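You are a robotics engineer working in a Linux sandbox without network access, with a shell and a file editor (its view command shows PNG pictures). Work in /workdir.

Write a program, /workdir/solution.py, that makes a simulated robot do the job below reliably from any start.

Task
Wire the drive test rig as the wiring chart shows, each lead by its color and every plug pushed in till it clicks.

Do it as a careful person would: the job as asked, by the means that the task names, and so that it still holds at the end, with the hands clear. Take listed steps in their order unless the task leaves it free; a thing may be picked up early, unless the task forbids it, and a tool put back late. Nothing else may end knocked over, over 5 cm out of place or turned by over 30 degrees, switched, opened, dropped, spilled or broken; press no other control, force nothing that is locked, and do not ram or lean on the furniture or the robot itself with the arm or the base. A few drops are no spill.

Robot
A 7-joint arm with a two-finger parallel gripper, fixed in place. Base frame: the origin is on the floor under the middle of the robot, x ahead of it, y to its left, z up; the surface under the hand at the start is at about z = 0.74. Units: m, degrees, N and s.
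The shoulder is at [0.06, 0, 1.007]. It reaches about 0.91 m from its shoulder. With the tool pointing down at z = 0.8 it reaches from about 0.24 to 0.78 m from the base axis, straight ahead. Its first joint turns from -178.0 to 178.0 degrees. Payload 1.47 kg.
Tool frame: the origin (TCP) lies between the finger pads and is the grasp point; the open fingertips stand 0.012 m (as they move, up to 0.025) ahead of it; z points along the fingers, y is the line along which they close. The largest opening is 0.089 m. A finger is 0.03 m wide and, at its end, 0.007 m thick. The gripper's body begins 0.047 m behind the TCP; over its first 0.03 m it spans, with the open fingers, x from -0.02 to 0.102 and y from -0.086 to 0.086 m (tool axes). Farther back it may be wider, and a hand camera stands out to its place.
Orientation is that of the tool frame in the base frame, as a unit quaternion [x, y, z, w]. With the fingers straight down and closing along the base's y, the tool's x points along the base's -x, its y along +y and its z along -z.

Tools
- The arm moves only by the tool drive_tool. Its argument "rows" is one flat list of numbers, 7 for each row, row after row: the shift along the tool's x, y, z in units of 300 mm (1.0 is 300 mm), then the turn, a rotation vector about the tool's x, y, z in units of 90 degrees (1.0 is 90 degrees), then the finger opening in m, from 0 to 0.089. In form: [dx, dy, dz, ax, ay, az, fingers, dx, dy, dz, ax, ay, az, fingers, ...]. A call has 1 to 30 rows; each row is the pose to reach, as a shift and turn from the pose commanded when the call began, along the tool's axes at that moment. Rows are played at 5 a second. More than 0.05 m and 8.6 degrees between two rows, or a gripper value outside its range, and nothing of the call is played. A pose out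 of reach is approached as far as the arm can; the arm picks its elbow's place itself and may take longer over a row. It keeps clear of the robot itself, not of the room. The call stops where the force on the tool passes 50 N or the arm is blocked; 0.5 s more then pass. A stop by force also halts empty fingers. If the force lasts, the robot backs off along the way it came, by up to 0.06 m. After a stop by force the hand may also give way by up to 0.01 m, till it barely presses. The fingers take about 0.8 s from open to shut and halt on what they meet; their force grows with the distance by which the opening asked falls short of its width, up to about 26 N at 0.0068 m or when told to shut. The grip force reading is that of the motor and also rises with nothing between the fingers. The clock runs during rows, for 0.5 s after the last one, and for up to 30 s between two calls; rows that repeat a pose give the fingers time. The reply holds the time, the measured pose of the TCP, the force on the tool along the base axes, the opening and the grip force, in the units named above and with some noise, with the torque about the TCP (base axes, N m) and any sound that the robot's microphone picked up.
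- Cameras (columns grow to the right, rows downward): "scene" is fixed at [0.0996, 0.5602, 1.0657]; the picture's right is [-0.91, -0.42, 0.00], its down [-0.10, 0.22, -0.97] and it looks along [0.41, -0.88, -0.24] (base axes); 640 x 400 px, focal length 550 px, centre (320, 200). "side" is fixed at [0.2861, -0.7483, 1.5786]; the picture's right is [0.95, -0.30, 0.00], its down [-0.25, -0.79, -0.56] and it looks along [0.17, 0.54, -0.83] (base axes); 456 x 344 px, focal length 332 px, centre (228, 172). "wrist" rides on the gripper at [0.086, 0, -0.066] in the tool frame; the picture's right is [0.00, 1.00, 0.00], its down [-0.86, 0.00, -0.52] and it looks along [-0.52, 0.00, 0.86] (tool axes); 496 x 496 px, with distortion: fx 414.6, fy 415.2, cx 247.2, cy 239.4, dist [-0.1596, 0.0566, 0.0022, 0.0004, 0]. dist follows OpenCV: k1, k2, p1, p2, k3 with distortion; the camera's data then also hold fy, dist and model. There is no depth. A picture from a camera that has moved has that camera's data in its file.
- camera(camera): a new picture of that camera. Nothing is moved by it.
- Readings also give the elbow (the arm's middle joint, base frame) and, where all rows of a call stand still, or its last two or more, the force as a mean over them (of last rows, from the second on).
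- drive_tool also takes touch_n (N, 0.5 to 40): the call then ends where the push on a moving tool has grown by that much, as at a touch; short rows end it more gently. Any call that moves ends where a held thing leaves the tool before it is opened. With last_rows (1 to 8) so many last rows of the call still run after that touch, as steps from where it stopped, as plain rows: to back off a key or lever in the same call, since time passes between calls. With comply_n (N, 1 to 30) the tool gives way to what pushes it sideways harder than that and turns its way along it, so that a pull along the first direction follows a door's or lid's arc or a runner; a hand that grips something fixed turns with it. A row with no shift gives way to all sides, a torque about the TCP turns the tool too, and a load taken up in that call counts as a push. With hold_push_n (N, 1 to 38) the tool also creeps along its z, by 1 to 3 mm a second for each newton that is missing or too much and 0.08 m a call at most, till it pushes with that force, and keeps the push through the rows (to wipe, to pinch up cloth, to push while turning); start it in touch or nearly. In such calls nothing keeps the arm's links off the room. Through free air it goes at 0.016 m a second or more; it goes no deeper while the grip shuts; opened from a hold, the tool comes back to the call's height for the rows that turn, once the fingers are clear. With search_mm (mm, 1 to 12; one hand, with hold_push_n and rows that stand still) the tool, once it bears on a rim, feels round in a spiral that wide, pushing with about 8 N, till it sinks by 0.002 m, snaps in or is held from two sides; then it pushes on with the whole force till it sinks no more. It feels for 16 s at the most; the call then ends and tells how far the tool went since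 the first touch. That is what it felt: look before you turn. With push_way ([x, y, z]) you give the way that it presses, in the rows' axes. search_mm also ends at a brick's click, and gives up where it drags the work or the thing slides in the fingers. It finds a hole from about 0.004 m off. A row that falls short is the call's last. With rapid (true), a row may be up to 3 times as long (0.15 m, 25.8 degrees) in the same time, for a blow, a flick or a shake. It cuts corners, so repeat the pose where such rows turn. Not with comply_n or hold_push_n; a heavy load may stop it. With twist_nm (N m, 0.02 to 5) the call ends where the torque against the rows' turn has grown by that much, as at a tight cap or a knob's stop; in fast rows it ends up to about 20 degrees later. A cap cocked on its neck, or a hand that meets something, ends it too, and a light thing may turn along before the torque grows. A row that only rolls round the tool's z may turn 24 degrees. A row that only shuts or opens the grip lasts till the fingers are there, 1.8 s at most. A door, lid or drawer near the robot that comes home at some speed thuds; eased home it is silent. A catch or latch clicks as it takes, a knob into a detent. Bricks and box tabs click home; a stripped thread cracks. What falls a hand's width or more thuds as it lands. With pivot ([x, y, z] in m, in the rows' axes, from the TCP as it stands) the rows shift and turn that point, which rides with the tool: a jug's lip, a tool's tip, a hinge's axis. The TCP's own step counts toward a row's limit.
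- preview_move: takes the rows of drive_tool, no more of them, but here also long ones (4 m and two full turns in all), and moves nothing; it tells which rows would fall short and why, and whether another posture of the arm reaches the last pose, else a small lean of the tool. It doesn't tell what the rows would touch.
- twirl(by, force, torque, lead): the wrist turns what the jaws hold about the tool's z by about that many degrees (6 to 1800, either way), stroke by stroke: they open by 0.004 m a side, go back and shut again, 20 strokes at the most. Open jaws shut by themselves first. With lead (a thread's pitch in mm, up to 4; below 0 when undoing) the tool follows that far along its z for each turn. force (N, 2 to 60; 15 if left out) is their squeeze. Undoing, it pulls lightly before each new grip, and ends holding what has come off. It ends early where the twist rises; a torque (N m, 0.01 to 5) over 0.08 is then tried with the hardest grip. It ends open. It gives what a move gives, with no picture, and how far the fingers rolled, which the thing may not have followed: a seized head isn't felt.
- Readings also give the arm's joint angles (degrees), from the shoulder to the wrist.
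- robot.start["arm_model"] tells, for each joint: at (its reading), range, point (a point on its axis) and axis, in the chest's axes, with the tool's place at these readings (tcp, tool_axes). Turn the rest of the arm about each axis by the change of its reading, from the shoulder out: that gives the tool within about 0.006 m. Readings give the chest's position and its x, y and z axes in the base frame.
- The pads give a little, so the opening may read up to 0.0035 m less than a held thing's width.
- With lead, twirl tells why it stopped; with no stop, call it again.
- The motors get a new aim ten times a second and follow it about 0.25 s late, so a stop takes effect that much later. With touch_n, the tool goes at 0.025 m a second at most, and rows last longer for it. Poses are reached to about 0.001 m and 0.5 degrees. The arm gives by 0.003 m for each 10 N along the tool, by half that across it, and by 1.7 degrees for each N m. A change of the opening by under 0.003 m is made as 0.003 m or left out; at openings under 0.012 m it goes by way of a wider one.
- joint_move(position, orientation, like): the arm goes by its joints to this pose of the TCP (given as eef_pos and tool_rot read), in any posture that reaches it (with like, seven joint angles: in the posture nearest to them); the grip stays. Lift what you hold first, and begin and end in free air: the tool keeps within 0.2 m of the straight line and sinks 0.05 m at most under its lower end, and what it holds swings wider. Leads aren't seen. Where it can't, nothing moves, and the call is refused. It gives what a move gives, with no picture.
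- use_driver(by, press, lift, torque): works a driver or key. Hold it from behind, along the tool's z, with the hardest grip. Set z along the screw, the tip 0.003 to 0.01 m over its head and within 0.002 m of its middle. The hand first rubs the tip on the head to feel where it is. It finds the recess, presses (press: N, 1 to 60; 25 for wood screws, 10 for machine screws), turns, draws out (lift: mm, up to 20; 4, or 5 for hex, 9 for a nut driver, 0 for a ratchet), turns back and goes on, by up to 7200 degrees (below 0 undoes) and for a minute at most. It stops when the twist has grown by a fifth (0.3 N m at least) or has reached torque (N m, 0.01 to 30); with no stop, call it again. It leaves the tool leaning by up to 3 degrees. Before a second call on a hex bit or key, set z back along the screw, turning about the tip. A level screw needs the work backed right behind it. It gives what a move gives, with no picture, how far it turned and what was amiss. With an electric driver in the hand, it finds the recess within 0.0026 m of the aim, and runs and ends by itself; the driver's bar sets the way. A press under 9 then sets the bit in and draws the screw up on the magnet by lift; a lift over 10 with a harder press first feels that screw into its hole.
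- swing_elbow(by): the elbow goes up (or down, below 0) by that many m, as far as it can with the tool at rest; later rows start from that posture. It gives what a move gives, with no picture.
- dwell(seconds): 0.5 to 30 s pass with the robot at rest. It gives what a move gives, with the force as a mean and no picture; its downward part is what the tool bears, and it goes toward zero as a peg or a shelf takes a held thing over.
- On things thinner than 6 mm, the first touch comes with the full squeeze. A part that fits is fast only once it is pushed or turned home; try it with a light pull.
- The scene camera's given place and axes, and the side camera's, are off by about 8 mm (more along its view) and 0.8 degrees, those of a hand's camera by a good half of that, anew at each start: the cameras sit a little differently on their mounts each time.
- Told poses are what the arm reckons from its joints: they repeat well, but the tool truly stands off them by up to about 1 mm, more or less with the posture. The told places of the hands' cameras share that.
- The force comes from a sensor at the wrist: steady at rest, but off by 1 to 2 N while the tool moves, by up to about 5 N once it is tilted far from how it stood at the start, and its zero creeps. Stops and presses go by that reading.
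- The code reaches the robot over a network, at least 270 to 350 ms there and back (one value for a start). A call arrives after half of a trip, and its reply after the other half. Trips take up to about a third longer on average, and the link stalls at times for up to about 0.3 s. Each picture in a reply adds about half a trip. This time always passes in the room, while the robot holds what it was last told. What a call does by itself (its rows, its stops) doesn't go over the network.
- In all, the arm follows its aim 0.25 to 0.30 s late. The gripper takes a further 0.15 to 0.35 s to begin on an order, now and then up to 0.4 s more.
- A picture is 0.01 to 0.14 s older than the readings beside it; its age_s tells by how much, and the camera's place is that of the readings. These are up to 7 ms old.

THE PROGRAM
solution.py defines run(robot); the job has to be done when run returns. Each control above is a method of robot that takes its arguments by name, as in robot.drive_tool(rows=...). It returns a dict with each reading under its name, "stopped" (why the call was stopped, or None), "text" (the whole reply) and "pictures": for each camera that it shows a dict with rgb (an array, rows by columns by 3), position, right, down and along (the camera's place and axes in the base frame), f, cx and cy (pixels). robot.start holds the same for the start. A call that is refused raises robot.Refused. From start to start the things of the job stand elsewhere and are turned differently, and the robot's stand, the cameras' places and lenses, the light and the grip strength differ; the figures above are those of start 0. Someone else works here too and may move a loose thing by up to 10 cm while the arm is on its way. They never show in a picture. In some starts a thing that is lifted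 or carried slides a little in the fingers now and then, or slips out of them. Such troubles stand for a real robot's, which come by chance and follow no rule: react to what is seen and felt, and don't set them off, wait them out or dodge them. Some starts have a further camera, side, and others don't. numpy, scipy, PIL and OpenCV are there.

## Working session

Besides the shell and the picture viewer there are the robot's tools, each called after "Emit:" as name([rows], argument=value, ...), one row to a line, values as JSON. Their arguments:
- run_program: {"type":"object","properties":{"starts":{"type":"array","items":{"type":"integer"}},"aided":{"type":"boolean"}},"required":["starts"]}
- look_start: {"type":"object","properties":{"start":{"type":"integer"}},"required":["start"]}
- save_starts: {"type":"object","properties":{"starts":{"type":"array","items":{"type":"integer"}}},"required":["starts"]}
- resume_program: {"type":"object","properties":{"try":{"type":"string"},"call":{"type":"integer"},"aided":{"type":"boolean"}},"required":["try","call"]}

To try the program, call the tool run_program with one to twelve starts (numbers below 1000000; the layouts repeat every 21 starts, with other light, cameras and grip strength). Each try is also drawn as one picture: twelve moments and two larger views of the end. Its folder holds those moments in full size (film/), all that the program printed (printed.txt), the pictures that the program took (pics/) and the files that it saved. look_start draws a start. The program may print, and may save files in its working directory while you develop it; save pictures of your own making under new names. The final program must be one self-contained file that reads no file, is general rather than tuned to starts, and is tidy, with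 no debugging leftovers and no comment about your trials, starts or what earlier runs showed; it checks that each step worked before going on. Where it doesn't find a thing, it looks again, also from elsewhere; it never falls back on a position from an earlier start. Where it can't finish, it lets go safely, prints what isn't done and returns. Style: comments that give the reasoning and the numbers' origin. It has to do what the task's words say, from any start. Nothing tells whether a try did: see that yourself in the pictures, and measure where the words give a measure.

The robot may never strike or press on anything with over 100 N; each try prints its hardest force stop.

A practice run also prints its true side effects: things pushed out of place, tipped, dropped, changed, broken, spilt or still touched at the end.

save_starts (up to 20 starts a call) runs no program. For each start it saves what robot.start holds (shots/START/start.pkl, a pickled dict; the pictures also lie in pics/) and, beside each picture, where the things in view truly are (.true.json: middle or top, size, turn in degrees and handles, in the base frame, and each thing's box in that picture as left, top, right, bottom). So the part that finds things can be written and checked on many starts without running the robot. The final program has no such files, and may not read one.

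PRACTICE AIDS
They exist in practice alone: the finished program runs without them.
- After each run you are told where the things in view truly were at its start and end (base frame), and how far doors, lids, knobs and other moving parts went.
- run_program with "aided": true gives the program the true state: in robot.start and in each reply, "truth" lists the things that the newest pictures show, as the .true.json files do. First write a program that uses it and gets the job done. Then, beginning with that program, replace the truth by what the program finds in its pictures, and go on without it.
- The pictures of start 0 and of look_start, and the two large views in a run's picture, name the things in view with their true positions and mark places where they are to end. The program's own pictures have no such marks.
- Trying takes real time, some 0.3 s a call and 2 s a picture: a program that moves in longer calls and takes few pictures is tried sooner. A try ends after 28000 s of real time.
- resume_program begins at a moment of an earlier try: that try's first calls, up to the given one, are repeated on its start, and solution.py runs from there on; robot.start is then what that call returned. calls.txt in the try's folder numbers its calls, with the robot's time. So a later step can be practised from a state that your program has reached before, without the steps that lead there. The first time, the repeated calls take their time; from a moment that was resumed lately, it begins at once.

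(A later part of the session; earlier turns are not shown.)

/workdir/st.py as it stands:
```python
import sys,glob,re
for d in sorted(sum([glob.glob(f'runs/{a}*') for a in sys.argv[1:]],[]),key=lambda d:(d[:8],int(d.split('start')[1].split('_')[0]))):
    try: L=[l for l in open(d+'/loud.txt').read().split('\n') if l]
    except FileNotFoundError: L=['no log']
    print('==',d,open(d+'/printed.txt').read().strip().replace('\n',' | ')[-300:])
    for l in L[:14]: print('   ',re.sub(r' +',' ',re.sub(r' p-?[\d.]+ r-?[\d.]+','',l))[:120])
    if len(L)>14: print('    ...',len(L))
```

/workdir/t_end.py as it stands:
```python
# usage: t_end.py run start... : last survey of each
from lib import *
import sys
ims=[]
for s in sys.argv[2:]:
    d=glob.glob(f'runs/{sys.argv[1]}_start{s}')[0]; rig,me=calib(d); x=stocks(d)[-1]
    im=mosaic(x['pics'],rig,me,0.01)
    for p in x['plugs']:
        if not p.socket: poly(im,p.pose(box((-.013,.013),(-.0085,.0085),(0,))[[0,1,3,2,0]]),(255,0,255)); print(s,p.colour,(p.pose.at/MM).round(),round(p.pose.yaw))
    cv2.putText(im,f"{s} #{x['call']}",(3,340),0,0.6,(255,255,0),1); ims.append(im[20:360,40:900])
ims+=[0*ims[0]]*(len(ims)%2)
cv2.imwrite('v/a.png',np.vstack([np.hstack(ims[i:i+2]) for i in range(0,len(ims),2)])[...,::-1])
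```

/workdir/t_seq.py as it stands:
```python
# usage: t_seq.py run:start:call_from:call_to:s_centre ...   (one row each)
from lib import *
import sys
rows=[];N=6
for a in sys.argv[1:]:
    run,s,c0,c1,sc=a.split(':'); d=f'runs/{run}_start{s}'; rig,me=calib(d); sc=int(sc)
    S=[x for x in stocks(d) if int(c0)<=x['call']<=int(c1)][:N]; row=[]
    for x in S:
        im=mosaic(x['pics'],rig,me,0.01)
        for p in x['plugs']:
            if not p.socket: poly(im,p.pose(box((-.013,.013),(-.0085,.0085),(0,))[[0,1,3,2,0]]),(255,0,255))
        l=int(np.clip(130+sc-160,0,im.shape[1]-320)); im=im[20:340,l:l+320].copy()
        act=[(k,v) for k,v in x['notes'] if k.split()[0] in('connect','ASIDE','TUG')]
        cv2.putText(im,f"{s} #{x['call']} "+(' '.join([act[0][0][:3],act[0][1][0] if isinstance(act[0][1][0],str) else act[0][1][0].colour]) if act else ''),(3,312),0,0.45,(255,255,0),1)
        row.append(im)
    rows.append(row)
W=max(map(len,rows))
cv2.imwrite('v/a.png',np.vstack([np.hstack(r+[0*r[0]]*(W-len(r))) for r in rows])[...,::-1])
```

View /workdir/start0/pics/000_side.png

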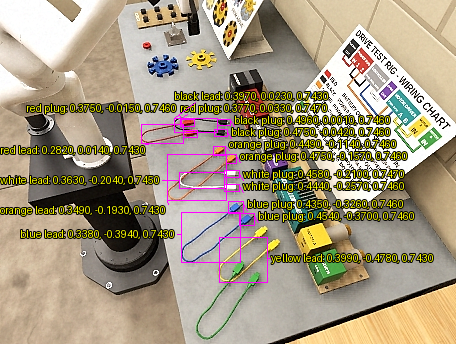

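```bash
cd /workdir && python st.py 017 && python t_end.py 017 22 25 32 33 37 38
```

```text
== runs/017_start21 not seated: set() | wall 2228 cpu 162 calls 702
    #181 TUG orange<[ -46.5 -244. 6.5] y60.0>0.94 <[ -95.1 -325.6 26.3] y60.0> 2.042 [0. 0. 0.] [-45. -15. 0.]
    #190 POP
    #200 DOUBT GYRO OUT 0.0
    #200 OUT GYRO OUT [[-0.26 -0.66 0.29]]
    #219 BLOCKED GYRO OUT 0 [-3.94 -0.22 -1.04] 0.017 15.531
    #222 FELT GYRO OUT 4 [ 5.2 0.64 -4.07] <[ -20.5 -352.8 64.5] y0.3>
    #228 BLOCKED GYRO OUT 4 [ 2.8 0.28 -3.46] 0.017 30.913
    #231 FELT GYRO OUT 7 [ 4.29 0.56 -3.89] <[ -21.2 -351.7 64.9] y-0.4>
    #237 BLOCKED GYRO OUT 7 [ 3.16 0.52 -3.54] 0.017 31.522
    #238 TROUBLE the plug did not go in
    #356 TUG orange<[ -94.2 -238.3 6.5] y50.0>0.92 <[-116.7 -265.1 26.3] y50.0> 1.224 [0. 0. 0.] [-45. 15. 0.]
    #408 TUG orange<[ -12.9 -176.2 6.5] y70.0>0.80 <[ -59.5 -263.7 28.9] y53.0> 5.930 [0. 0. 0.] [-70. 0. 0.]
    #460 DOUBT CONTROLLER SENS 0.02105261
    #495 DOUBT CONTROLLER SENS 0.013389502
    ... 23
== runs/017_start22 not seated: set() | wall 1546 cpu 109 calls 526
    #210 TUG orange<[ -94.5 -248.5 6.5] y-30.0>0.90 <[-124.8 -231. 26.3] y-28.0> 1.043 [0. 0. 0.] [-45. 0. 0.]
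== runs/017_start24 not seated: set() | wall 1799 cpu 128 calls 599
    #143 TUG blue<[ -63.3 -431.5 6.5] y160.0>0.91 <[ 56.4 -496. 22.6] y-28.0> 10.438 [0. 0. 0.] [-70. 30. 0.]
    #145 TROUBLE the hand did not get there (stopped in row 2: the force on the tool passed its limit at 50 N (the readings 
    #160 TUG blue<[ -64.5 -431.5 6.5] y160.0>0.91 <[ 50.3 -471.1 22.6] y-10.0> 7.936 [0. 0. 0.] [-70. 30. 0.]
    #162 TROUBLE the hand did not get there (stopped in row 3: the force on the tool passed its limit at 71 N (the readings 
    #177 TUG blue<[ -64.8 -431.2 6.5] y160.0>0.92 <[ 61.2 -477.8 22.6] y-14.0> 7.996 [0. 0. 0.] [-70. 30. 0.]
    #179 TROUBLE the hand did not get there (stopped in row 3: the force on the tool passed its limit at 76 N (the readings 
    #214 BLOCKED CONTROLLER DATA 0 [-5.52 0.28 -1.78] 0.017 30.169
    #217 FELT CONTROLLER DATA 4 [ 1.13 0.34 -1.59] <[ -27. -250.6 65.3] y-0.2>
    #223 BLOCKED CONTROLLER DATA 4 [-4.22 0.13 -1.55] 0.017 30.419
    #226 FELT CONTROLLER DATA 7 [ 1.68 0. -1.33] <[ -26.5 -251.2 65.5] y0.3>
    #348 TUG black<[ -52.2 -176.5 6.5] y-20.0>0.91 <[-117.3 -148.4 26.3] y-24.0> 1.017 [0. 0. 0.] [-45. -45. 0.]
    #450 BLOCKED BATTERY OUT 0 [-6.05 0.01 -0.55] 0.017 13.699
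    #453 FELT BATTERY OUT 4 [ 5.24 -0.55 -0.6 ] <[-16.3 -1.3 64.1] y1.2>
== runs/017_start25 not seated: set() | wall 1916 cpu 128 calls 570
    #111 TUG orange<[ -81. -194.5 6.5] y-170.0>0.91 <[ -46.5 -188.4 26.3] y10.0> 0.798 [0. 0. 0.] [-45. 0. 0.]
    #229 TUG black<[ -62.7 -182.5 6.5] y-30.0>0.80 <[-113.8 -153. 26.3] y-30.0> 1.009 [0. 0. 0.] [-45. -60. 0.]
    #447 TUG blue<[ -47.7 -403.9 6.5] y10.0>0.58 <[-118.3 -410.4 26.3] y7.0> 1.482 [0. 0. 0.] [-70. -30. 0.]
== runs/017_start27 "] |                                      ~~~~~~~~~~~~~~~~~~~~~~~^^^^^^^^^^^ |   File "solution.py", line 1584, in call |     if s.n > 1500: raise RuntimeError('too many calls') |                    ^^^^^^^^^^^^^^^^^^^^^^^^^^^^^^^^^^^^ | RuntimeError: too many calls |  | wall 4208 cpu 355 calls 1501
    #79 TUG red<[-166.5 21.2 6.5] y90.0>0.89 <[-168.6 -13.6 26.3] y80.0> 1.032 [0. 0. 0.] [-45. 0. 0.]
    #105 TUG red<[-211.5 21.8 6.5] y110.0>0.88 <[-201.5 -11.6 26.3] y-80.0> 1.165 [0. 0. 0.] [-45. 0. 0.]
    #139 TUG red<[-253.2 22.7 6.5] y120.0>0.92 <[-235. -7.2 26.3] y-58.0> 1.289 [0. 0. 0.] [-45. 0. 0.]
    #178 TUG red<[-288.9 17.9 6.5] y140.0>0.89 <[-262.1 -4.6 26.3] y-40.0> 1.394 [0. 0. 0.] [-45. 0. 0.]
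    #217 TUG red<[-311.4 7.7 6.5] y150.0>0.86 <[-281.3 -10.2 26.3] y-35.0> 1.460 [0. 0. 0.] [-45. 0. 0.]
    #263 TUG red<[-322.5 2.9 6.5] y150.0>0.83 <[-292.2 -14.6 26.3] y-30.0> 1.493 [0. 0. 0.] [-45. 0. 0.]
    #309 TUG red<[-327. -2.8 6.5] y150.0>0.82 <[-296.7 -20.3 26.3] y-30.0> 1.506 [0. 0. 0.] [-45. 0. 0.]
    #356 TUG red<[-329.4 -9.1 6.5] y150.0>0.77 <[-299.1 -26.6 26.3] y-30.0> 1.514 [0. 0. 0.] [-45. 0. 0.]
    #401 TUG red<[-330. -15.1 6.5] y150.0>0.78 <[-299.5 -32.2 26.3] y-27.0> 1.516 [0. 0. 0.] [-45. 0. 0.]
    #448 TUG red<[-331.2 -18.1 6.5] y150.0>0.79 <[-290.3 -41.2 26.3] y-27.0> 1.580 [0. 0. 0.] [-45. 0. 0.]
    #495 TUG red<[-332.4 -22.6 6.5] y150.0>0.78 <[-301.7 -39.4 26.3] y-26.0> 1.524 [0. 0. 0.] [-45. 0. 0.]
    #617 TUG orange<[-131.7 -328. 6.5] y-10.0>0.92 <[-231.4 -275. 26.3] y-68.0> 1.425 [0. 0. 0.] [-45. -15. 0.]
    #701 TUG white<[ -59.7 -229. 6.5] y40.0>0.85 <[ -87. -250.8 26.3] y36.0> 0.758 [0. 0. 0.] [-45. -15. 0.]
    #720 MISSING False [blue]
    ... 67
== runs/017_start29 not seated: set() | wall 2370 cpu 155 calls 769
    #59 BLOCKED BATTERY OUT 0 [-7.3 0.31 -0.37] 0.017 12.634
    #62 FELT BATTERY OUT 4 [ 1.27 -0.83 -0.11] <[-24.1 -0.9 66.6] y-0.8>
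    #275 TUG black<[-50.7 -73.3 6.5] y40.0>0.77 <[ -89.1 -100.1 26.3] y32.0> 0.846 [0. 0. 0.] [-45. -45. 0.]
    #465 DOUBT POWER HUB 2 0.374035
    #499 TUG green<[ -22.8 -504.1 6.5] y10.0>0.74 <[-114.2 -528.2 26.3] y29.0> 1.988 [ 17.45 -31.49 8. ] [-45. -45. 0.]
    #508 POP
    #518 DOUBT MOTOR A IN 0.0
    #518 OUT MOTOR A IN [[-0.21 -0.66 0.31]]
    #518 DOUBT MOTOR DRIVER A 0.037104256
    #552 DOUBT MOTOR DRIVER A 0.04969466
    #555 TUG green<[ -48.3 -505.9 6.5] y30.0>0.74 <[-128.7 -556.2 26.3] y40.0> 1.388 [0. 0. 0.] [-45. -45. 0.]
    #574 DOUBT MOTOR DRIVER A 0.021015266
    #581 POP
    #606 DOUBT MOTOR DRIVER A 0.0
    ... 24
== runs/017_start32 not seated: set() | wall 1606 cpu 118 calls 536
    #92 BLOCKED BATTERY OUT 0 [-6.16 -0.13 -0.39] 0.017 12.070
    #95 FELT BATTERY OUT 4 [ 0.89 -0.42 -0.21] <[-21.5 -0.1 63. ] y0.0>
    #215 TUG blue<[-112.8 -367.3 6.5] y50.0>0.89 <[-135.9 -393.6 26.3] y46.0> 1.022 [0. 0. 0.] [-45. -15. 0.]
== runs/017_start33 not seated: set() | wall 1871 cpu 124 calls 588
    #146 TUG blue<[ -21.6 -426.1 6.5] y-40.0>0.92 <[ -57.6 -395.9 26.3] y-40.0> 1.088 [0. 0. 0.] [-45. 15. 0.]
    #189 BLOCKED CONTROLLER DATA 0 [ 0.33 0.21 -3.92] 0.017 31.804
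    #192 FELT CONTROLLER DATA 4 [ 3.88 0.18 -1.67] <[ -20.1 -250.9 62.9] y0.4>
    #199 BLOCKED CONTROLLER DATA 4 [ 0.46 0.12 -3.49] 0.017 32.145
    #202 FELT CONTROLLER DATA 7 [ 5.09 0.16 -3.16] <[ -18.8 -250.9 61.5] y-0.2>
    #208 BLOCKED CONTROLLER DATA 7 [ 0.85 0.3 -3.57] 0.017 31.385
    #209 TROUBLE the plug did not go in
== runs/017_start34 not seated: set() | wall 1833 cpu 111 calls 543
    #99 BLOCKED BATTERY OUT 0 [-1.04 -0.12 0.49] 0.017 31.681
    #102 FELT BATTERY OUT 4 [ 1.43 -0.24 0.28] <[-25. -0.9 66.4] y1.2>
    #421 TUG black<[-57.6 -54.1 6.5] y40.0>0.73 <[-83.5 -77.5 26.3] y47.0> 0.748 [0. 0. 0.] [-45. -15. 0.]
== runs/017_start37 not seated: set() | wall 1813 cpu 114 calls 534
    #284 TUG black<[ -33.6 -155.5 6.5] y-10.0>0.79 <[-104.1 -148.6 26.3] y-2.0> 0.983 [0. 0. 0.] [-45. -60. 0.]
== runs/017_start38 not seated: set() | wall 1540 cpu 100 calls 513
    #329 BLOCKED BATTERY OUT 0 [-7.57 -0.34 -0.27] 0.017 13.306
    #332 FELT BATTERY OUT 4 [ 0.36 -0.81 -0.69] <[-22.3 -1.4 63.2] y0.4>
== runs/017_start40 not seated: set() | wall 2598 cpu 171 calls 755
    #234 BLOCKED CONTROLLER DATA 0 [ 4.1 0.48 -3.47] 0.017 33.079
    #237 FELT CONTROLLER DATA 4 [10.83 0.12 -2.41] <[ -16.7 -250.9 63.7] y-0.1>
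    #242 BLOCKED CONTROLLER DATA 4 [ 4.5 0.07 -1.99] 0.017 30.548
    #245 FELT CONTROLLER DATA 7 [10.62 0.37 -2.07] <[ -17.6 -250.6 63.2] y0.0>
    #251 BLOCKED CONTROLLER DATA 7 [ 4.27 0.33 -1.74] 0.017 33.928
    #252 TROUBLE the plug did not go in
    #271 TUG blue<[-102. -206.5 6.5] y60.0>0.76 <[-120.8 -243.3 22.6] y68.0> 2.785 [-11.13 4.5 8. ] [-45. 0. 0.]
    #274 TROUBLE something lay in the fingers' way
    #289 TUG blue<[ -97.5 -211.3 6.5] y60.0>0.80 <[-164.1 -329.5 28.9] y57.5> 2.410 [16.12 25.3 0. ] [-45. 15. 0.]
    #298 POP
    #308 DOUBT CONTROLLER SENS 0.0
    #308 OUT CONTROLLER SENS [[-0.2 -0.66 0.31]]
    #312 TUG white<[ -35.7 -271. 6.5] y40.0>0.79 <[ -74.1 -297.8 26.3] y30.0> 1.412 [0. 0. 0.] [-45. -45. 0.]
    #369 TUG blue<[ -96. -210.7 6.5] y60.0>0.78 <[-124.4 -262.4 26.3] y66.0> 2.990 [0. 0. 0.] [-45. 15. 0.]
    ... 18
```

View /workdir/v/a.png

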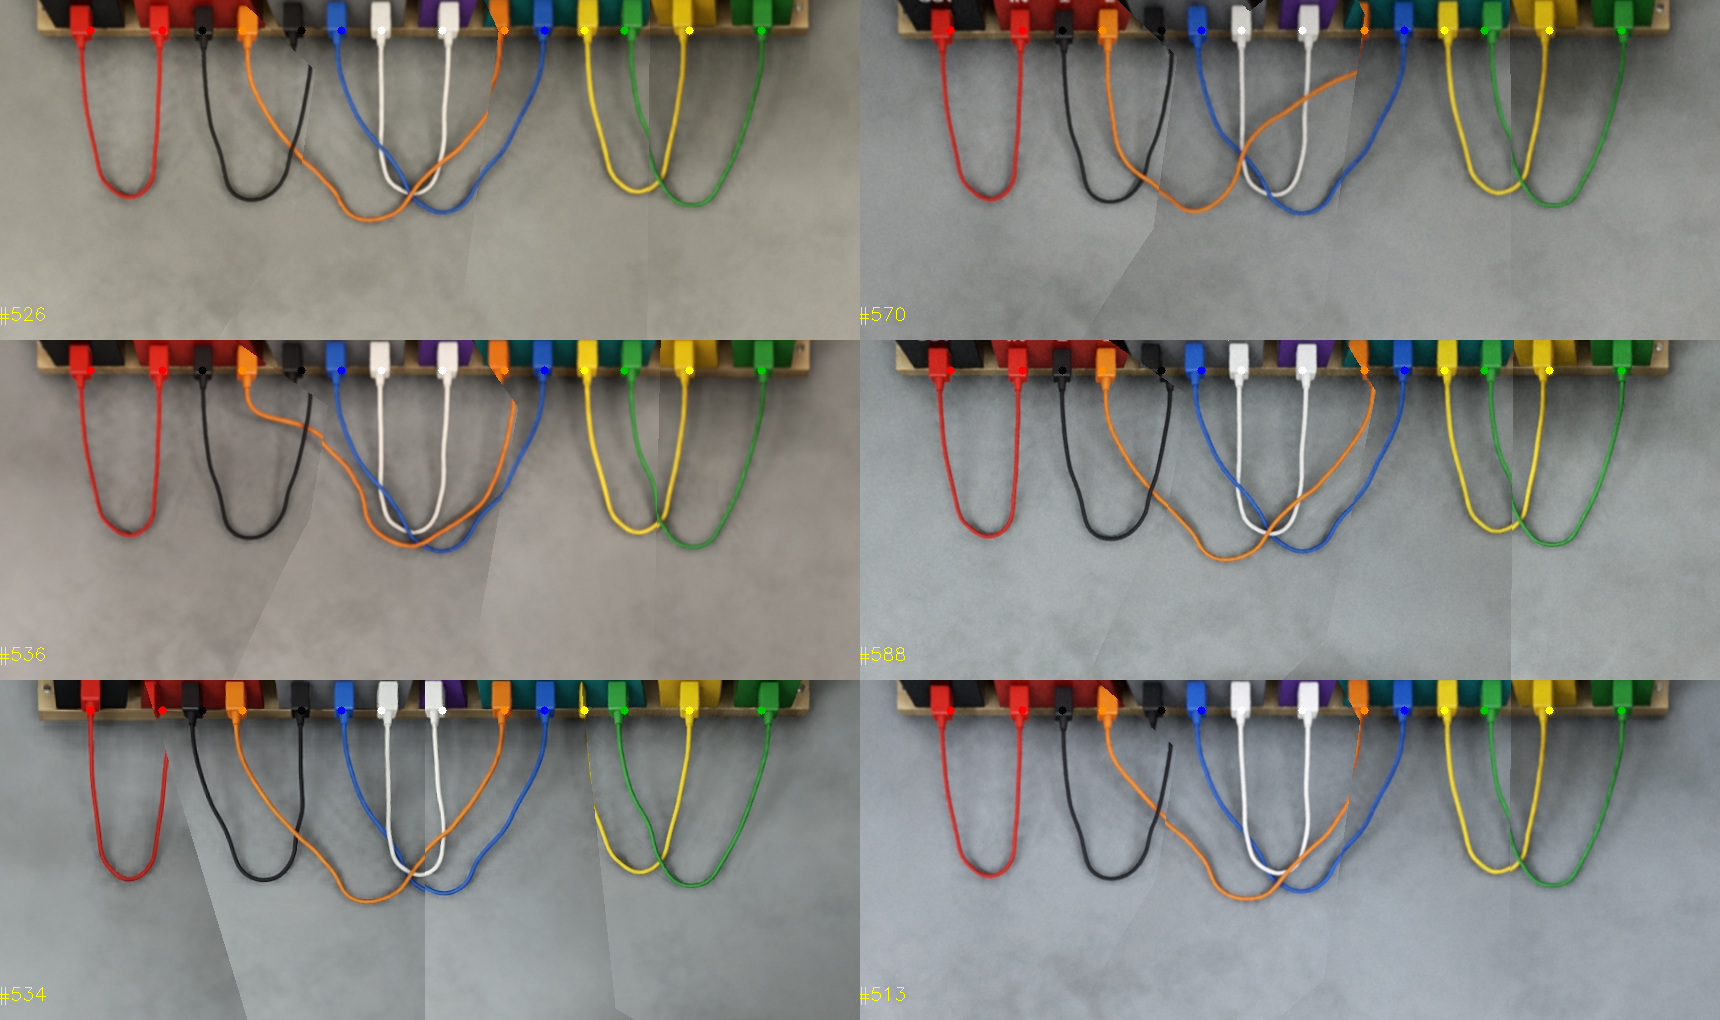

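```bash
cd /workdir && show(){ awk -v a=$2 -v b=$3 '{ if ($1 ~ /^#/) {n=substr($1,2)+0}; if (n>=a && n<=b) print }' runs/017_start$1/log.txt | grep -v "camera\|preview" | cut -c1-210; }; show 21 181 191; echo; show 29 499 509; echo; show 29 555 582 | grep -v "^stock\|^evid\|^costs"; echo; show 40 289 299
```

```text
TUG orange<[ -46.5 -244.     6.5] y60.0 p0.0 r0.0>0.94 <[ -95.1 -325.6   26.3] y60.0 p0.0 r0.0> 2.042 [0. 0. 0.] [-45. -15.   0.]
      #182 drive t=324.1 p=[0.4657, -0.2209, 0.8585] F=[0.2, -0.1, -0.1] gap=0.016 q=[0, 8, -30, 128, 6, 46, 87]  
      #183 drive t=325.4 p=[0.4653, -0.2233, 0.8067] F=[0.4, 0.2, 0.2] gap=0.016 q=[-1, 15, -28, 129, 11, 38, 83]  
      #184 drive t=328.4 p=[0.465, -0.223, 0.7663] F=[0.5, 0.1, 0.3] gap=0.016 q=[-3, 21, -25, 130, 16, 32, 80]  
      #185 drive t=330.1 p=[0.4649, -0.2231, 0.7657] F=[0.43, 0.1, 0.22] gap=0.0032 q=[-3, 21, -25, 130, 16, 32, 80]  
      #186 drive t=333.0 p=[0.4203, -0.238, 0.7685] F=[1.0, 0.5, 0.2] gap=0.0027 q=[-5, 16, -27, 136, 15, 30, 76]  
tugged True 0.003
      #187 drive t=335.4 p=[0.4201, -0.2382, 0.7677] F=[1.27, 0.39, -0.09] gap=0.0151 q=[-5, 16, -27, 137, 15, 30, 76]  
      #188 drive t=337.1 p=[0.4184, -0.2372, 0.8244] F=[5.9, 0.9, -2.4] gap=0.016 q=[-2, 7, -31, 136, 6, 38, 82]  
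POP
      #190 drive t=340.9 p=[0.3015, -0.5578, 1.0335] F=[-0.1, 0.6, 0.1] gap=0.0888 q=[-38, 34, -45, 68, 24, 87, 101]  {'heard': 'pop'}

TUG green<[ -22.8 -504.1    6.5] y10.0 p0.0 r0.0>0.74 <[-114.2 -528.2   26.3] y29.0 p0.0 r0.0> 1.988 [ 17.45 -31.49   8.  ] [-45. -45.   0.]
      #500 drive t=921.2 p=[0.4939, -0.0233, 0.8577] F=[1.2, 0.5, -0.6] gap=0.0157 q=[79, 42, -89, 130, 49, 62, 112]  
      #501 drive t=922.7 p=[0.513, -0.0574, 0.8147] F=[1.0, -0.1, 0.3] gap=0.0157 q=[66, 44, -78, 127, 54, 57, 107]  
      #502 drive t=928.2 p=[0.4967, -0.0241, 0.7665] F=[1.1, -0.4, 0.4] gap=0.0157 q=[68, 46, -71, 131, 61, 51, 106]  
      #503 drive t=929.7 p=[0.4966, -0.0242, 0.7664] F=[0.99, -0.18, 0.29] gap=0.0 q=[68, 46, -71, 131, 61, 51, 106]  
      #504 drive t=933.3 p=[0.4597, -0.0617, 0.7684] F=[3.0, 0.3, 0.1] gap=0.0 q=[69, 42, -75, 138, 60, 48, 100] stopped in row 12: the force on the tool changed by as much as was asked; the commanded po 
tugged False 0.000
      #505 drive t=934.8 p=[0.4605, -0.0613, 0.7691] F=[4.61, 0.54, 0.63] gap=0.0151 q=[69, 42, -75, 138, 60, 48, 100]  
      #506 drive t=936.5 p=[0.4602, -0.0604, 0.8252] F=[13.3, 0.9, -3.9] gap=0.0157 q=[79, 40, -89, 138, 52, 54, 105]  
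POP
      #508 drive t=939.5 p=[0.4042, -0.157, 1.0464] F=[1.3, -0.3, 0.1] gap=0.0887 q=[72, 41, -117, 113, 28, 94, 127]  {'heard': 'pop'}

TUG green<[ -48.3 -505.9    6.5] y30.0 p0.0 r0.0>0.74 <[-128.7 -556.2   26.3] y40.0 p0.0 r0.0> 1.388 [0. 0. 0.] [-45. -45.   0.]
      #556 drive t=1027.6 p=[0.4822, -0.0519, 0.8605] F=[1.0, 0.4, 0.1] gap=0.0159 q=[27, 0, -34, 136, 0, 44, 133]  
      #557 drive t=1029.1 p=[0.4804, -0.0528, 0.8057] F=[0.7, 0.6, 0.2] gap=0.0159 q=[26, 9, -33, 138, 8, 35, 127]  
      #558 drive t=1032.0 p=[0.4812, -0.0526, 0.7665] F=[0.9, 0.4, 0.0] gap=0.0159 q=[24, 16, -29, 138, 16, 29, 122]  
      #559 drive t=1033.6 p=[0.481, -0.0527, 0.7664] F=[0.78, 0.65, 0.0] gap=0.0032 q=[23, 16, -29, 138, 16, 29, 121]  
      #560 drive t=1036.0 p=[0.4651, -0.0705, 0.7695] F=[2.4, 0.6, 0.6] gap=0.0032 q=[22, 13, -30, 141, 15, 28, 119] stopped in row 7: the force on the tool changed by as much as was asked; the commanded pos 
tugged False 0.003
      #561 drive t=1037.5 p=[0.4637, -0.07, 0.768] F=[2.48, 0.62, 0.48] gap=0.0159 q=[22, 13, -30, 141, 15, 28, 119]  
      #562 drive t=1039.2 p=[0.4613, -0.0703, 0.8238] F=[1.2, 0.4, -0.1] gap=0.0159 q=[24, 3, -34, 141, 3, 37, 128]  
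      #564 drive t=1042.2 p=[0.4035, -0.1541, 1.0459] F=[0.6, 0.6, -0.1] gap=0.0884 q=[13, -14, -31, 115, -10, 87, 165]  
      #567 drive t=1045.4 p=[0.4089, 0.0455, 1.046] F=[0.7, 0.5, -0.2] gap=0.0884 q=[27, -17, -15, 119, -7, 88, 170]  
      #570 drive t=1048.7 p=[0.4224, 0.2486, 1.0466] F=[0.9, 1.1, -0.3] gap=0.0884 q=[37, 0, -2, 102, -2, 88, 165]  
      #573 drive t=1052.2 p=[0.4332, 0.4617, 1.0458] F=[1.1, 1.4, -0.3] gap=0.0884 q=[51, 38, 2, 48, -4, 103, 165]  
DOUBT MOTOR DRIVER A 0.021015266
order [green]
connect MOTOR DRIVER B green<[ -67.2 -513.7    6.5] y30.0 p0.0 r0.0>0.66
swings {1: 2.983, -1: 60.248} 1 True
      #576 drive t=1061.1 p=[0.525, -0.0207, 0.8242] F=[0.7, 0.4, 0.1] gap=0.0261 q=[18, 9, -22, 136, 18, 29, 132]  
take green<[ -67.6 -513.1    6.8] y36.2 p-0.9 r-0.1>0.68 0.48274466 [-0.      0.0007  0.0003 -0.1624  0.8681  6.1892] [10, 0.002] 1.101 1.450 [-28.34  38.74  12.5 ]
      #578 drive t=1063.3 p=[0.5013, 0.0208, 0.8218] F=[0.5, 0.4, -0.3] gap=0.0261 q=[21, 5, -20, 141, 16, 27, 132]  
      #579 drive t=1069.6 p=[0.5352, -0.0156, 0.7696] F=[0.0, 0.5, 0.2] gap=0.0261 q=[14, 18, -16, 133, 28, 23, 118]  
      #580 drive t=1071.3 p=[0.535, -0.0153, 0.7698] F=[0.25, 0.6, 0.44] gap=0.0171 q=[14, 18, -15, 133, 29, 23, 117]  
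POP
      #581 drive t=1076.4 p=[0.5526, -0.0316, 0.8049] F=[0.6, 0.5, -0.1] gap=0.0168 q=[22, 16, -25, 132, 17, 24, 164]  {'heard': 'pop'}
      #582 drive t=1077.7 p=[0.5528, -0.0316, 0.8054] F=[0.67, 0.4, -0.18] gap=0.0168 q=[22, 16, -25, 132, 17, 24, 164]  

TUG blue<[ -97.5 -211.3    6.5] y60.0 p0.0 r0.0>0.80 <[-164.1 -329.5   28.9] y57.5 p-12.0 r0.0> 2.410 [16.12 25.3   0.  ] [-45.  15.   0.]
      #290 drive t=537.1 p=[0.4348, 0.1571, 0.8594] F=[-0.2, 0.5, 0.2] gap=0.016 q=[67, -11, -48, 148, -3, 30, 144]  
      #291 drive t=538.7 p=[0.4571, 0.1915, 0.8084] F=[-0.1, 0.7, -0.3] gap=0.016 q=[76, 10, -50, 142, 33, 25, 120]  
      #292 drive t=543.5 p=[0.4453, 0.1726, 0.7684] F=[0.7, 0.5, 0.3] gap=0.0165 q=[68, 15, -41, 144, 48, 21, 106]  
      #293 drive t=545.0 p=[0.4472, 0.1727, 0.7694] F=[2.31, 0.44, 0.45] gap=0.0032 q=[68, 15, -41, 144, 48, 21, 106]  
      #294 drive t=546.6 p=[0.4469, 0.1743, 0.7719] F=[2.3, 0.4, 0.6] gap=0.0032 q=[68, 14, -41, 144, 48, 20, 107] stopped in row 3: the force on the tool changed by as much as was asked; the commanded pos 
tugged False 0.003
      #295 drive t=548.0 p=[0.4446, 0.1732, 0.7702] F=[0.61, 0.12, 0.29] gap=0.0165 q=[68, 14, -41, 144, 48, 20, 107]  
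      #296 drive t=549.8 p=[0.4418, 0.1633, 0.8262] F=[13.6, 2.8, -4.1] gap=0.0185 q=[75, -2, -54, 148, 13, 23, 132]  
POP
      #298 drive t=553.7 p=[0.4044, -0.1579, 1.0469] F=[-0.6, 0.5, -0.1] gap=0.0887 q=[37, -20, -50, 114, -17, 89, 171]  {'heard': 'pop'}
```

```bash
cd /workdir && cat t_tug.py; python t_tug.py 017 2>&1 | grep -v "^27\|start27" | cut -c1-200 | head -50
```

```text
from lib import *
import sys
rows=[]
for d in sorted(sum([glob.glob(f'runs/{a}*') for a in sys.argv[1:]],[])):
    S=stocks(d)
    for a,b in zip(S,S[1:]):
        for k,v in a['notes']:
            if k=='TUG':
                p,tool,cost,slide,drag=v[:5]
                C=[q for q in b['plugs'] if q.colour==p.colour and not q.socket]
                if not C: print(d,'lost'); continue
                q=min(C,key=lambda q:np.linalg.norm(q.pose.at-p.pose.at-drag*MM*0.7))
                ok=[v for k,v in a['notes'] if k=='tugged']
                print(d[5:],a['call'],p.colour,(p.pose.at[:2]/MM).round(),round(p.pose.yaw),'pinch at',round(np.linalg.norm((tool.at-p.pose.at)[:2])/MM),'drag',drag[:2].round(),'moved',((q.pose.at-p.pose.at)[:2]/MM).round(),'yaw',round(q.pose.yaw),ok,'seated mate' if len(C)==1 else '')
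017_start21 180 orange [ -46. -244.] 60 pinch at 95 drag [-45. -15.] moved [-24. -11.] yaw 50 [[True, 0.0027]] 
017_start21 355 orange [ -94. -238.] 50 pinch at 35 drag [-45.  15.] moved [-63.  12.] yaw 90 [[True, 0.0067]] 
017_start21 407 orange [ -13. -176.] 70 pinch at 99 drag [-70.   0.] moved [-64. -26.] yaw 70 [[True, 0.0032]] seated mate
017_start21 627 green [-143. -555.] 20 pinch at 47 drag [-45. -45.] moved [-1.  0.] yaw 60 [[False, 0.0036]] seated mate
017_start21 649 green [-144. -554.] 60 pinch at 47 drag [-45.  45.] moved [-51.  43.] yaw 80 [[True, 0.0032]] seated mate
017_start22 209 orange [ -94. -249.] -30 pinch at 35 drag [-45.   0.] moved [-39.  -9.] yaw -50 [[True, 0.0068]] seated mate
017_start24 142 blue [ -63. -432.] 160 pinch at 136 drag [-70.  30.] moved [-1.  0.] yaw 160 [] seated mate
017_start24 159 blue [ -64. -432.] 160 pinch at 121 drag [-70.  30.] moved [-0.  0.] yaw 160 [] seated mate
017_start24 176 blue [ -65. -431.] 160 pinch at 134 drag [-70.  30.] moved [-1.  1.] yaw -10 [] seated mate
017_start24 347 black [ -52. -177.] -20 pinch at 71 drag [-45. -45.] moved [-42. -47.] yaw -50 [[True, 0.0029]] seated mate
017_start25 110 orange [ -81. -195.] -170 pinch at 35 drag [-45.   0.] moved [-42.   1.] yaw 0 [[True, 0.0055]] 
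017_start25 228 black [ -63. -183.] -30 pinch at 59 drag [-45. -60.] moved [-48. -63.] yaw -60 [[True, 0.0032]] seated mate
017_start25 446 blue [ -48. -404.] 10 pinch at 71 drag [-70. -30.] moved [-47.   5.] yaw 20 [[True, 0.0027]] seated mate
017_start29 274 black [-51. -73.] 40 pinch at 47 drag [-45. -45.] moved [-38. -43.] yaw 40 [[True, 0.0032]] seated mate
017_start29 498 green [ -23. -504.] 10 pinch at 94 drag [-45. -45.] moved [-26.  -2.] yaw 30 [[False, 0.0]] seated mate
017_start29 552 green [ -48. -506.] 30 pinch at 95 drag [-45. -45.] moved [-19.  -8.] yaw 30 [[False, 0.0032]] seated mate
017_start29 606 yellow [ -19. -511.] 40 pinch at 116 drag [-45.  30.] moved [-1. -3.] yaw 30 [[True, 0.0]] seated mate
017_start29 626 yellow [ -20. -514.] 30 pinch at 106 drag [-45.  30.] moved [-0. -7.] yaw 20 [[True, 0.0]] seated mate
017_start29 646 yellow [ -21. -522.] 20 pinch at 95 drag [-45.  30.] moved [-231.  -64.] yaw 120 [[False, 0.0]] seated mate
017_start32 212 blue [-113. -367.] 50 pinch at 35 drag [-45. -15.] moved [-43.  -7.] yaw 70 [[True, 0.0068]] seated mate
017_start33 143 blue [ -22. -426.] -40 pinch at 47 drag [-45.  15.] moved [-37.  15.] yaw -50 [[True, 0.0027]] seated mate
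017_start34 418 black [-58. -54.] 40 pinch at 35 drag [-45. -15.] moved [-47. -12.] yaw 60 [[True, 0.0032]] seated mate
017_start37 283 black [ -34. -156.] -10 pinch at 71 drag [-45. -60.] moved [-55. -71.] yaw -40 [[True, 0.0032]] seated mate
017_start40 268 blue [-102. -207.] 60 pinch at 41 drag [-45.   0.] moved [ 5. -5.] yaw 60 [] seated mate
017_start40 288 blue [ -97. -211.] 60 pinch at 136 drag [-45.  15.] moved [2. 0.] yaw 60 [[False, 0.0032]] seated mate
017_start40 308 white [ -36. -271.] 40 pinch at 47 drag [-45. -45.] moved [-22. -24.] yaw 40 [[True, 0.0032]] seated mate
017_start40 366 blue [ -96. -211.] 60 pinch at 59 drag [-45.  15.] moved [-51.  16.] yaw 70 [[True, 0.0032]] seated mate
017_start40 388 blue [-147. -194.] 70 pinch at 130 drag [-45.   0.] moved [-26. -32.] yaw 70 [[True, 0.0032]] seated mate
017_start40 545 orange [ -59. -263.] 40 pinch at 125 drag [-45.  45.] moved [-44. -82.] yaw -30 [[True, 0.0032]] seated mate
```

```bash
cd /workdir && python t_seq.py 017:21:60:205:280 017:29:380:560:540 017:40:160:310:280 017:24:60:200:380
```

```text
(no output)
```

View /workdir/v/a.png

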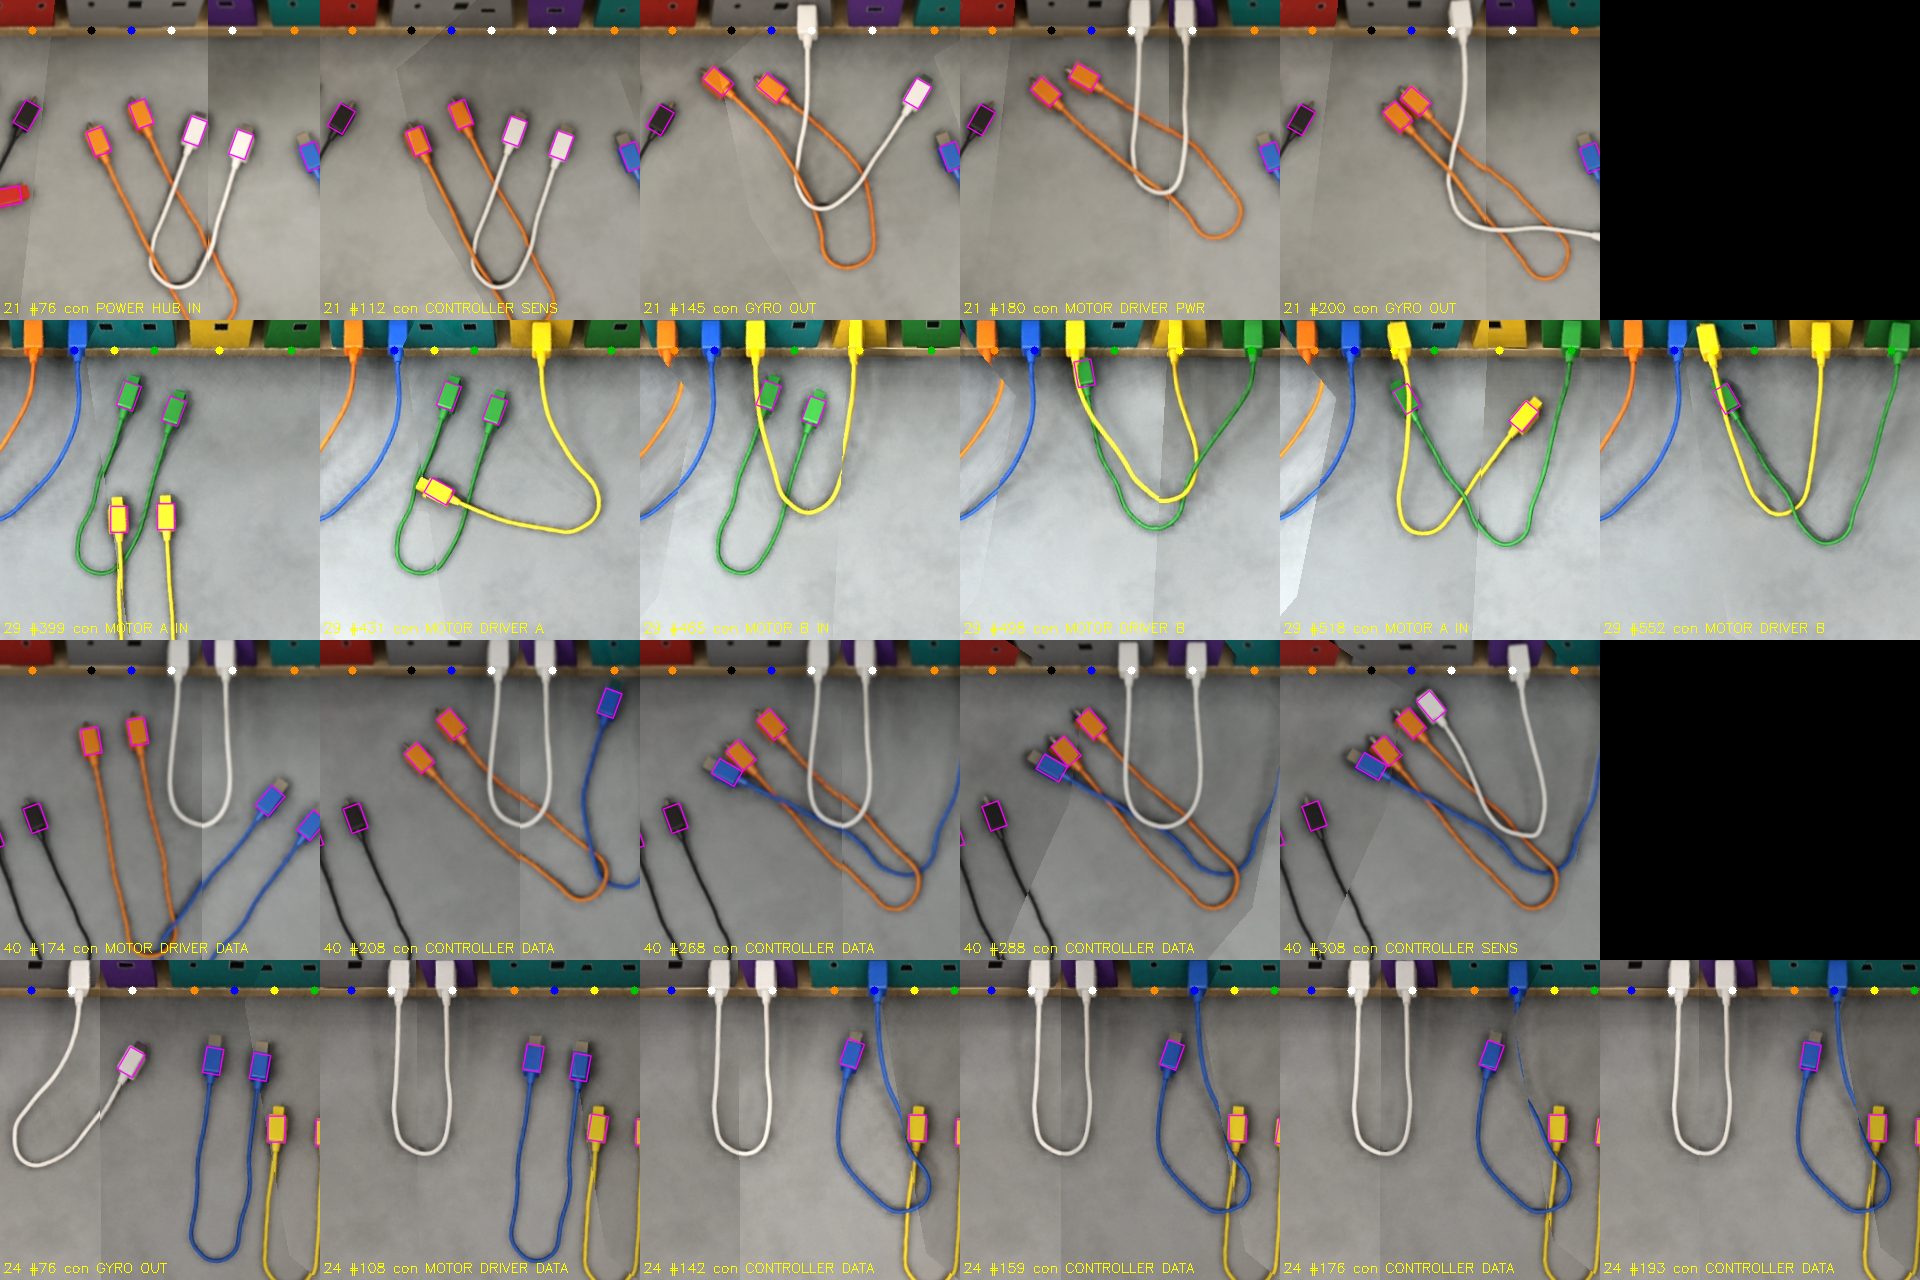

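```bash
cd /workdir && python t_seq.py 017:21:230:470:280 017:21:470:720:540 017:40:320:560:280 017:40:560:760:540; sed -n 14,30p runs/017_start21/loud.txt | cut -c1-110; sed -n 14,30p runs/017_start40/loud.txt | cut -c1-110
```

```text
#495 DOUBT CONTROLLER SENS 0.013389502
#528 DOUBT CONTROLLER SENS 0.019544724
#561 DOUBT CONTROLLER SENS 0.011853428
#594 DOUBT CONTROLLER SENS 0.006283314
#627 DOUBT CONTROLLER SENS 0.00244133
#630 TUG green<[-143.1 -554.5    6.5] y20.0 p0.0 r0.0>0.70 <[-185.  -575.    26.3] y42.0 p0.0 r0.0> 1.145 [0. 
#649 DOUBT CONTROLLER SENS 0.013094348
#650 TUG green<[-143.7 -554.2    6.5] y60.0 p0.0 r0.0>0.65 <[-167.2 -594.9   26.3] y65.0 p0.0 r0.0> 1.119 [0. 
#669 DOUBT CONTROLLER SENS 0.011721109
#702 DOUBT CONTROLLER SENS 0.0
#369 TUG blue<[ -96.  -210.7    6.5] y60.0 p0.0 r0.0>0.78 <[-124.4 -262.4   26.3] y66.0 p0.0 r0.0> 2.990 [0. 0
#389 TUG blue<[-146.7 -194.2    6.5] y70.0 p0.0 r0.0>0.78 <[-181.4 -319.9   26.3] y72.0 p0.0 r0.0> 1.713 [0. 0
#546 TUG orange<[ -59.1 -262.6    6.5] y40.0 p0.0 r0.0>0.77 <[-177.4 -302.1   28.9] y-34.5 p-12.0 r0.0> 1.994 
#573 TROUBLE the fingers shut to 18.0 mm, not on the plug's sides
#755 DOUBT MOTOR DRIVER DATA 0.28551525
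```

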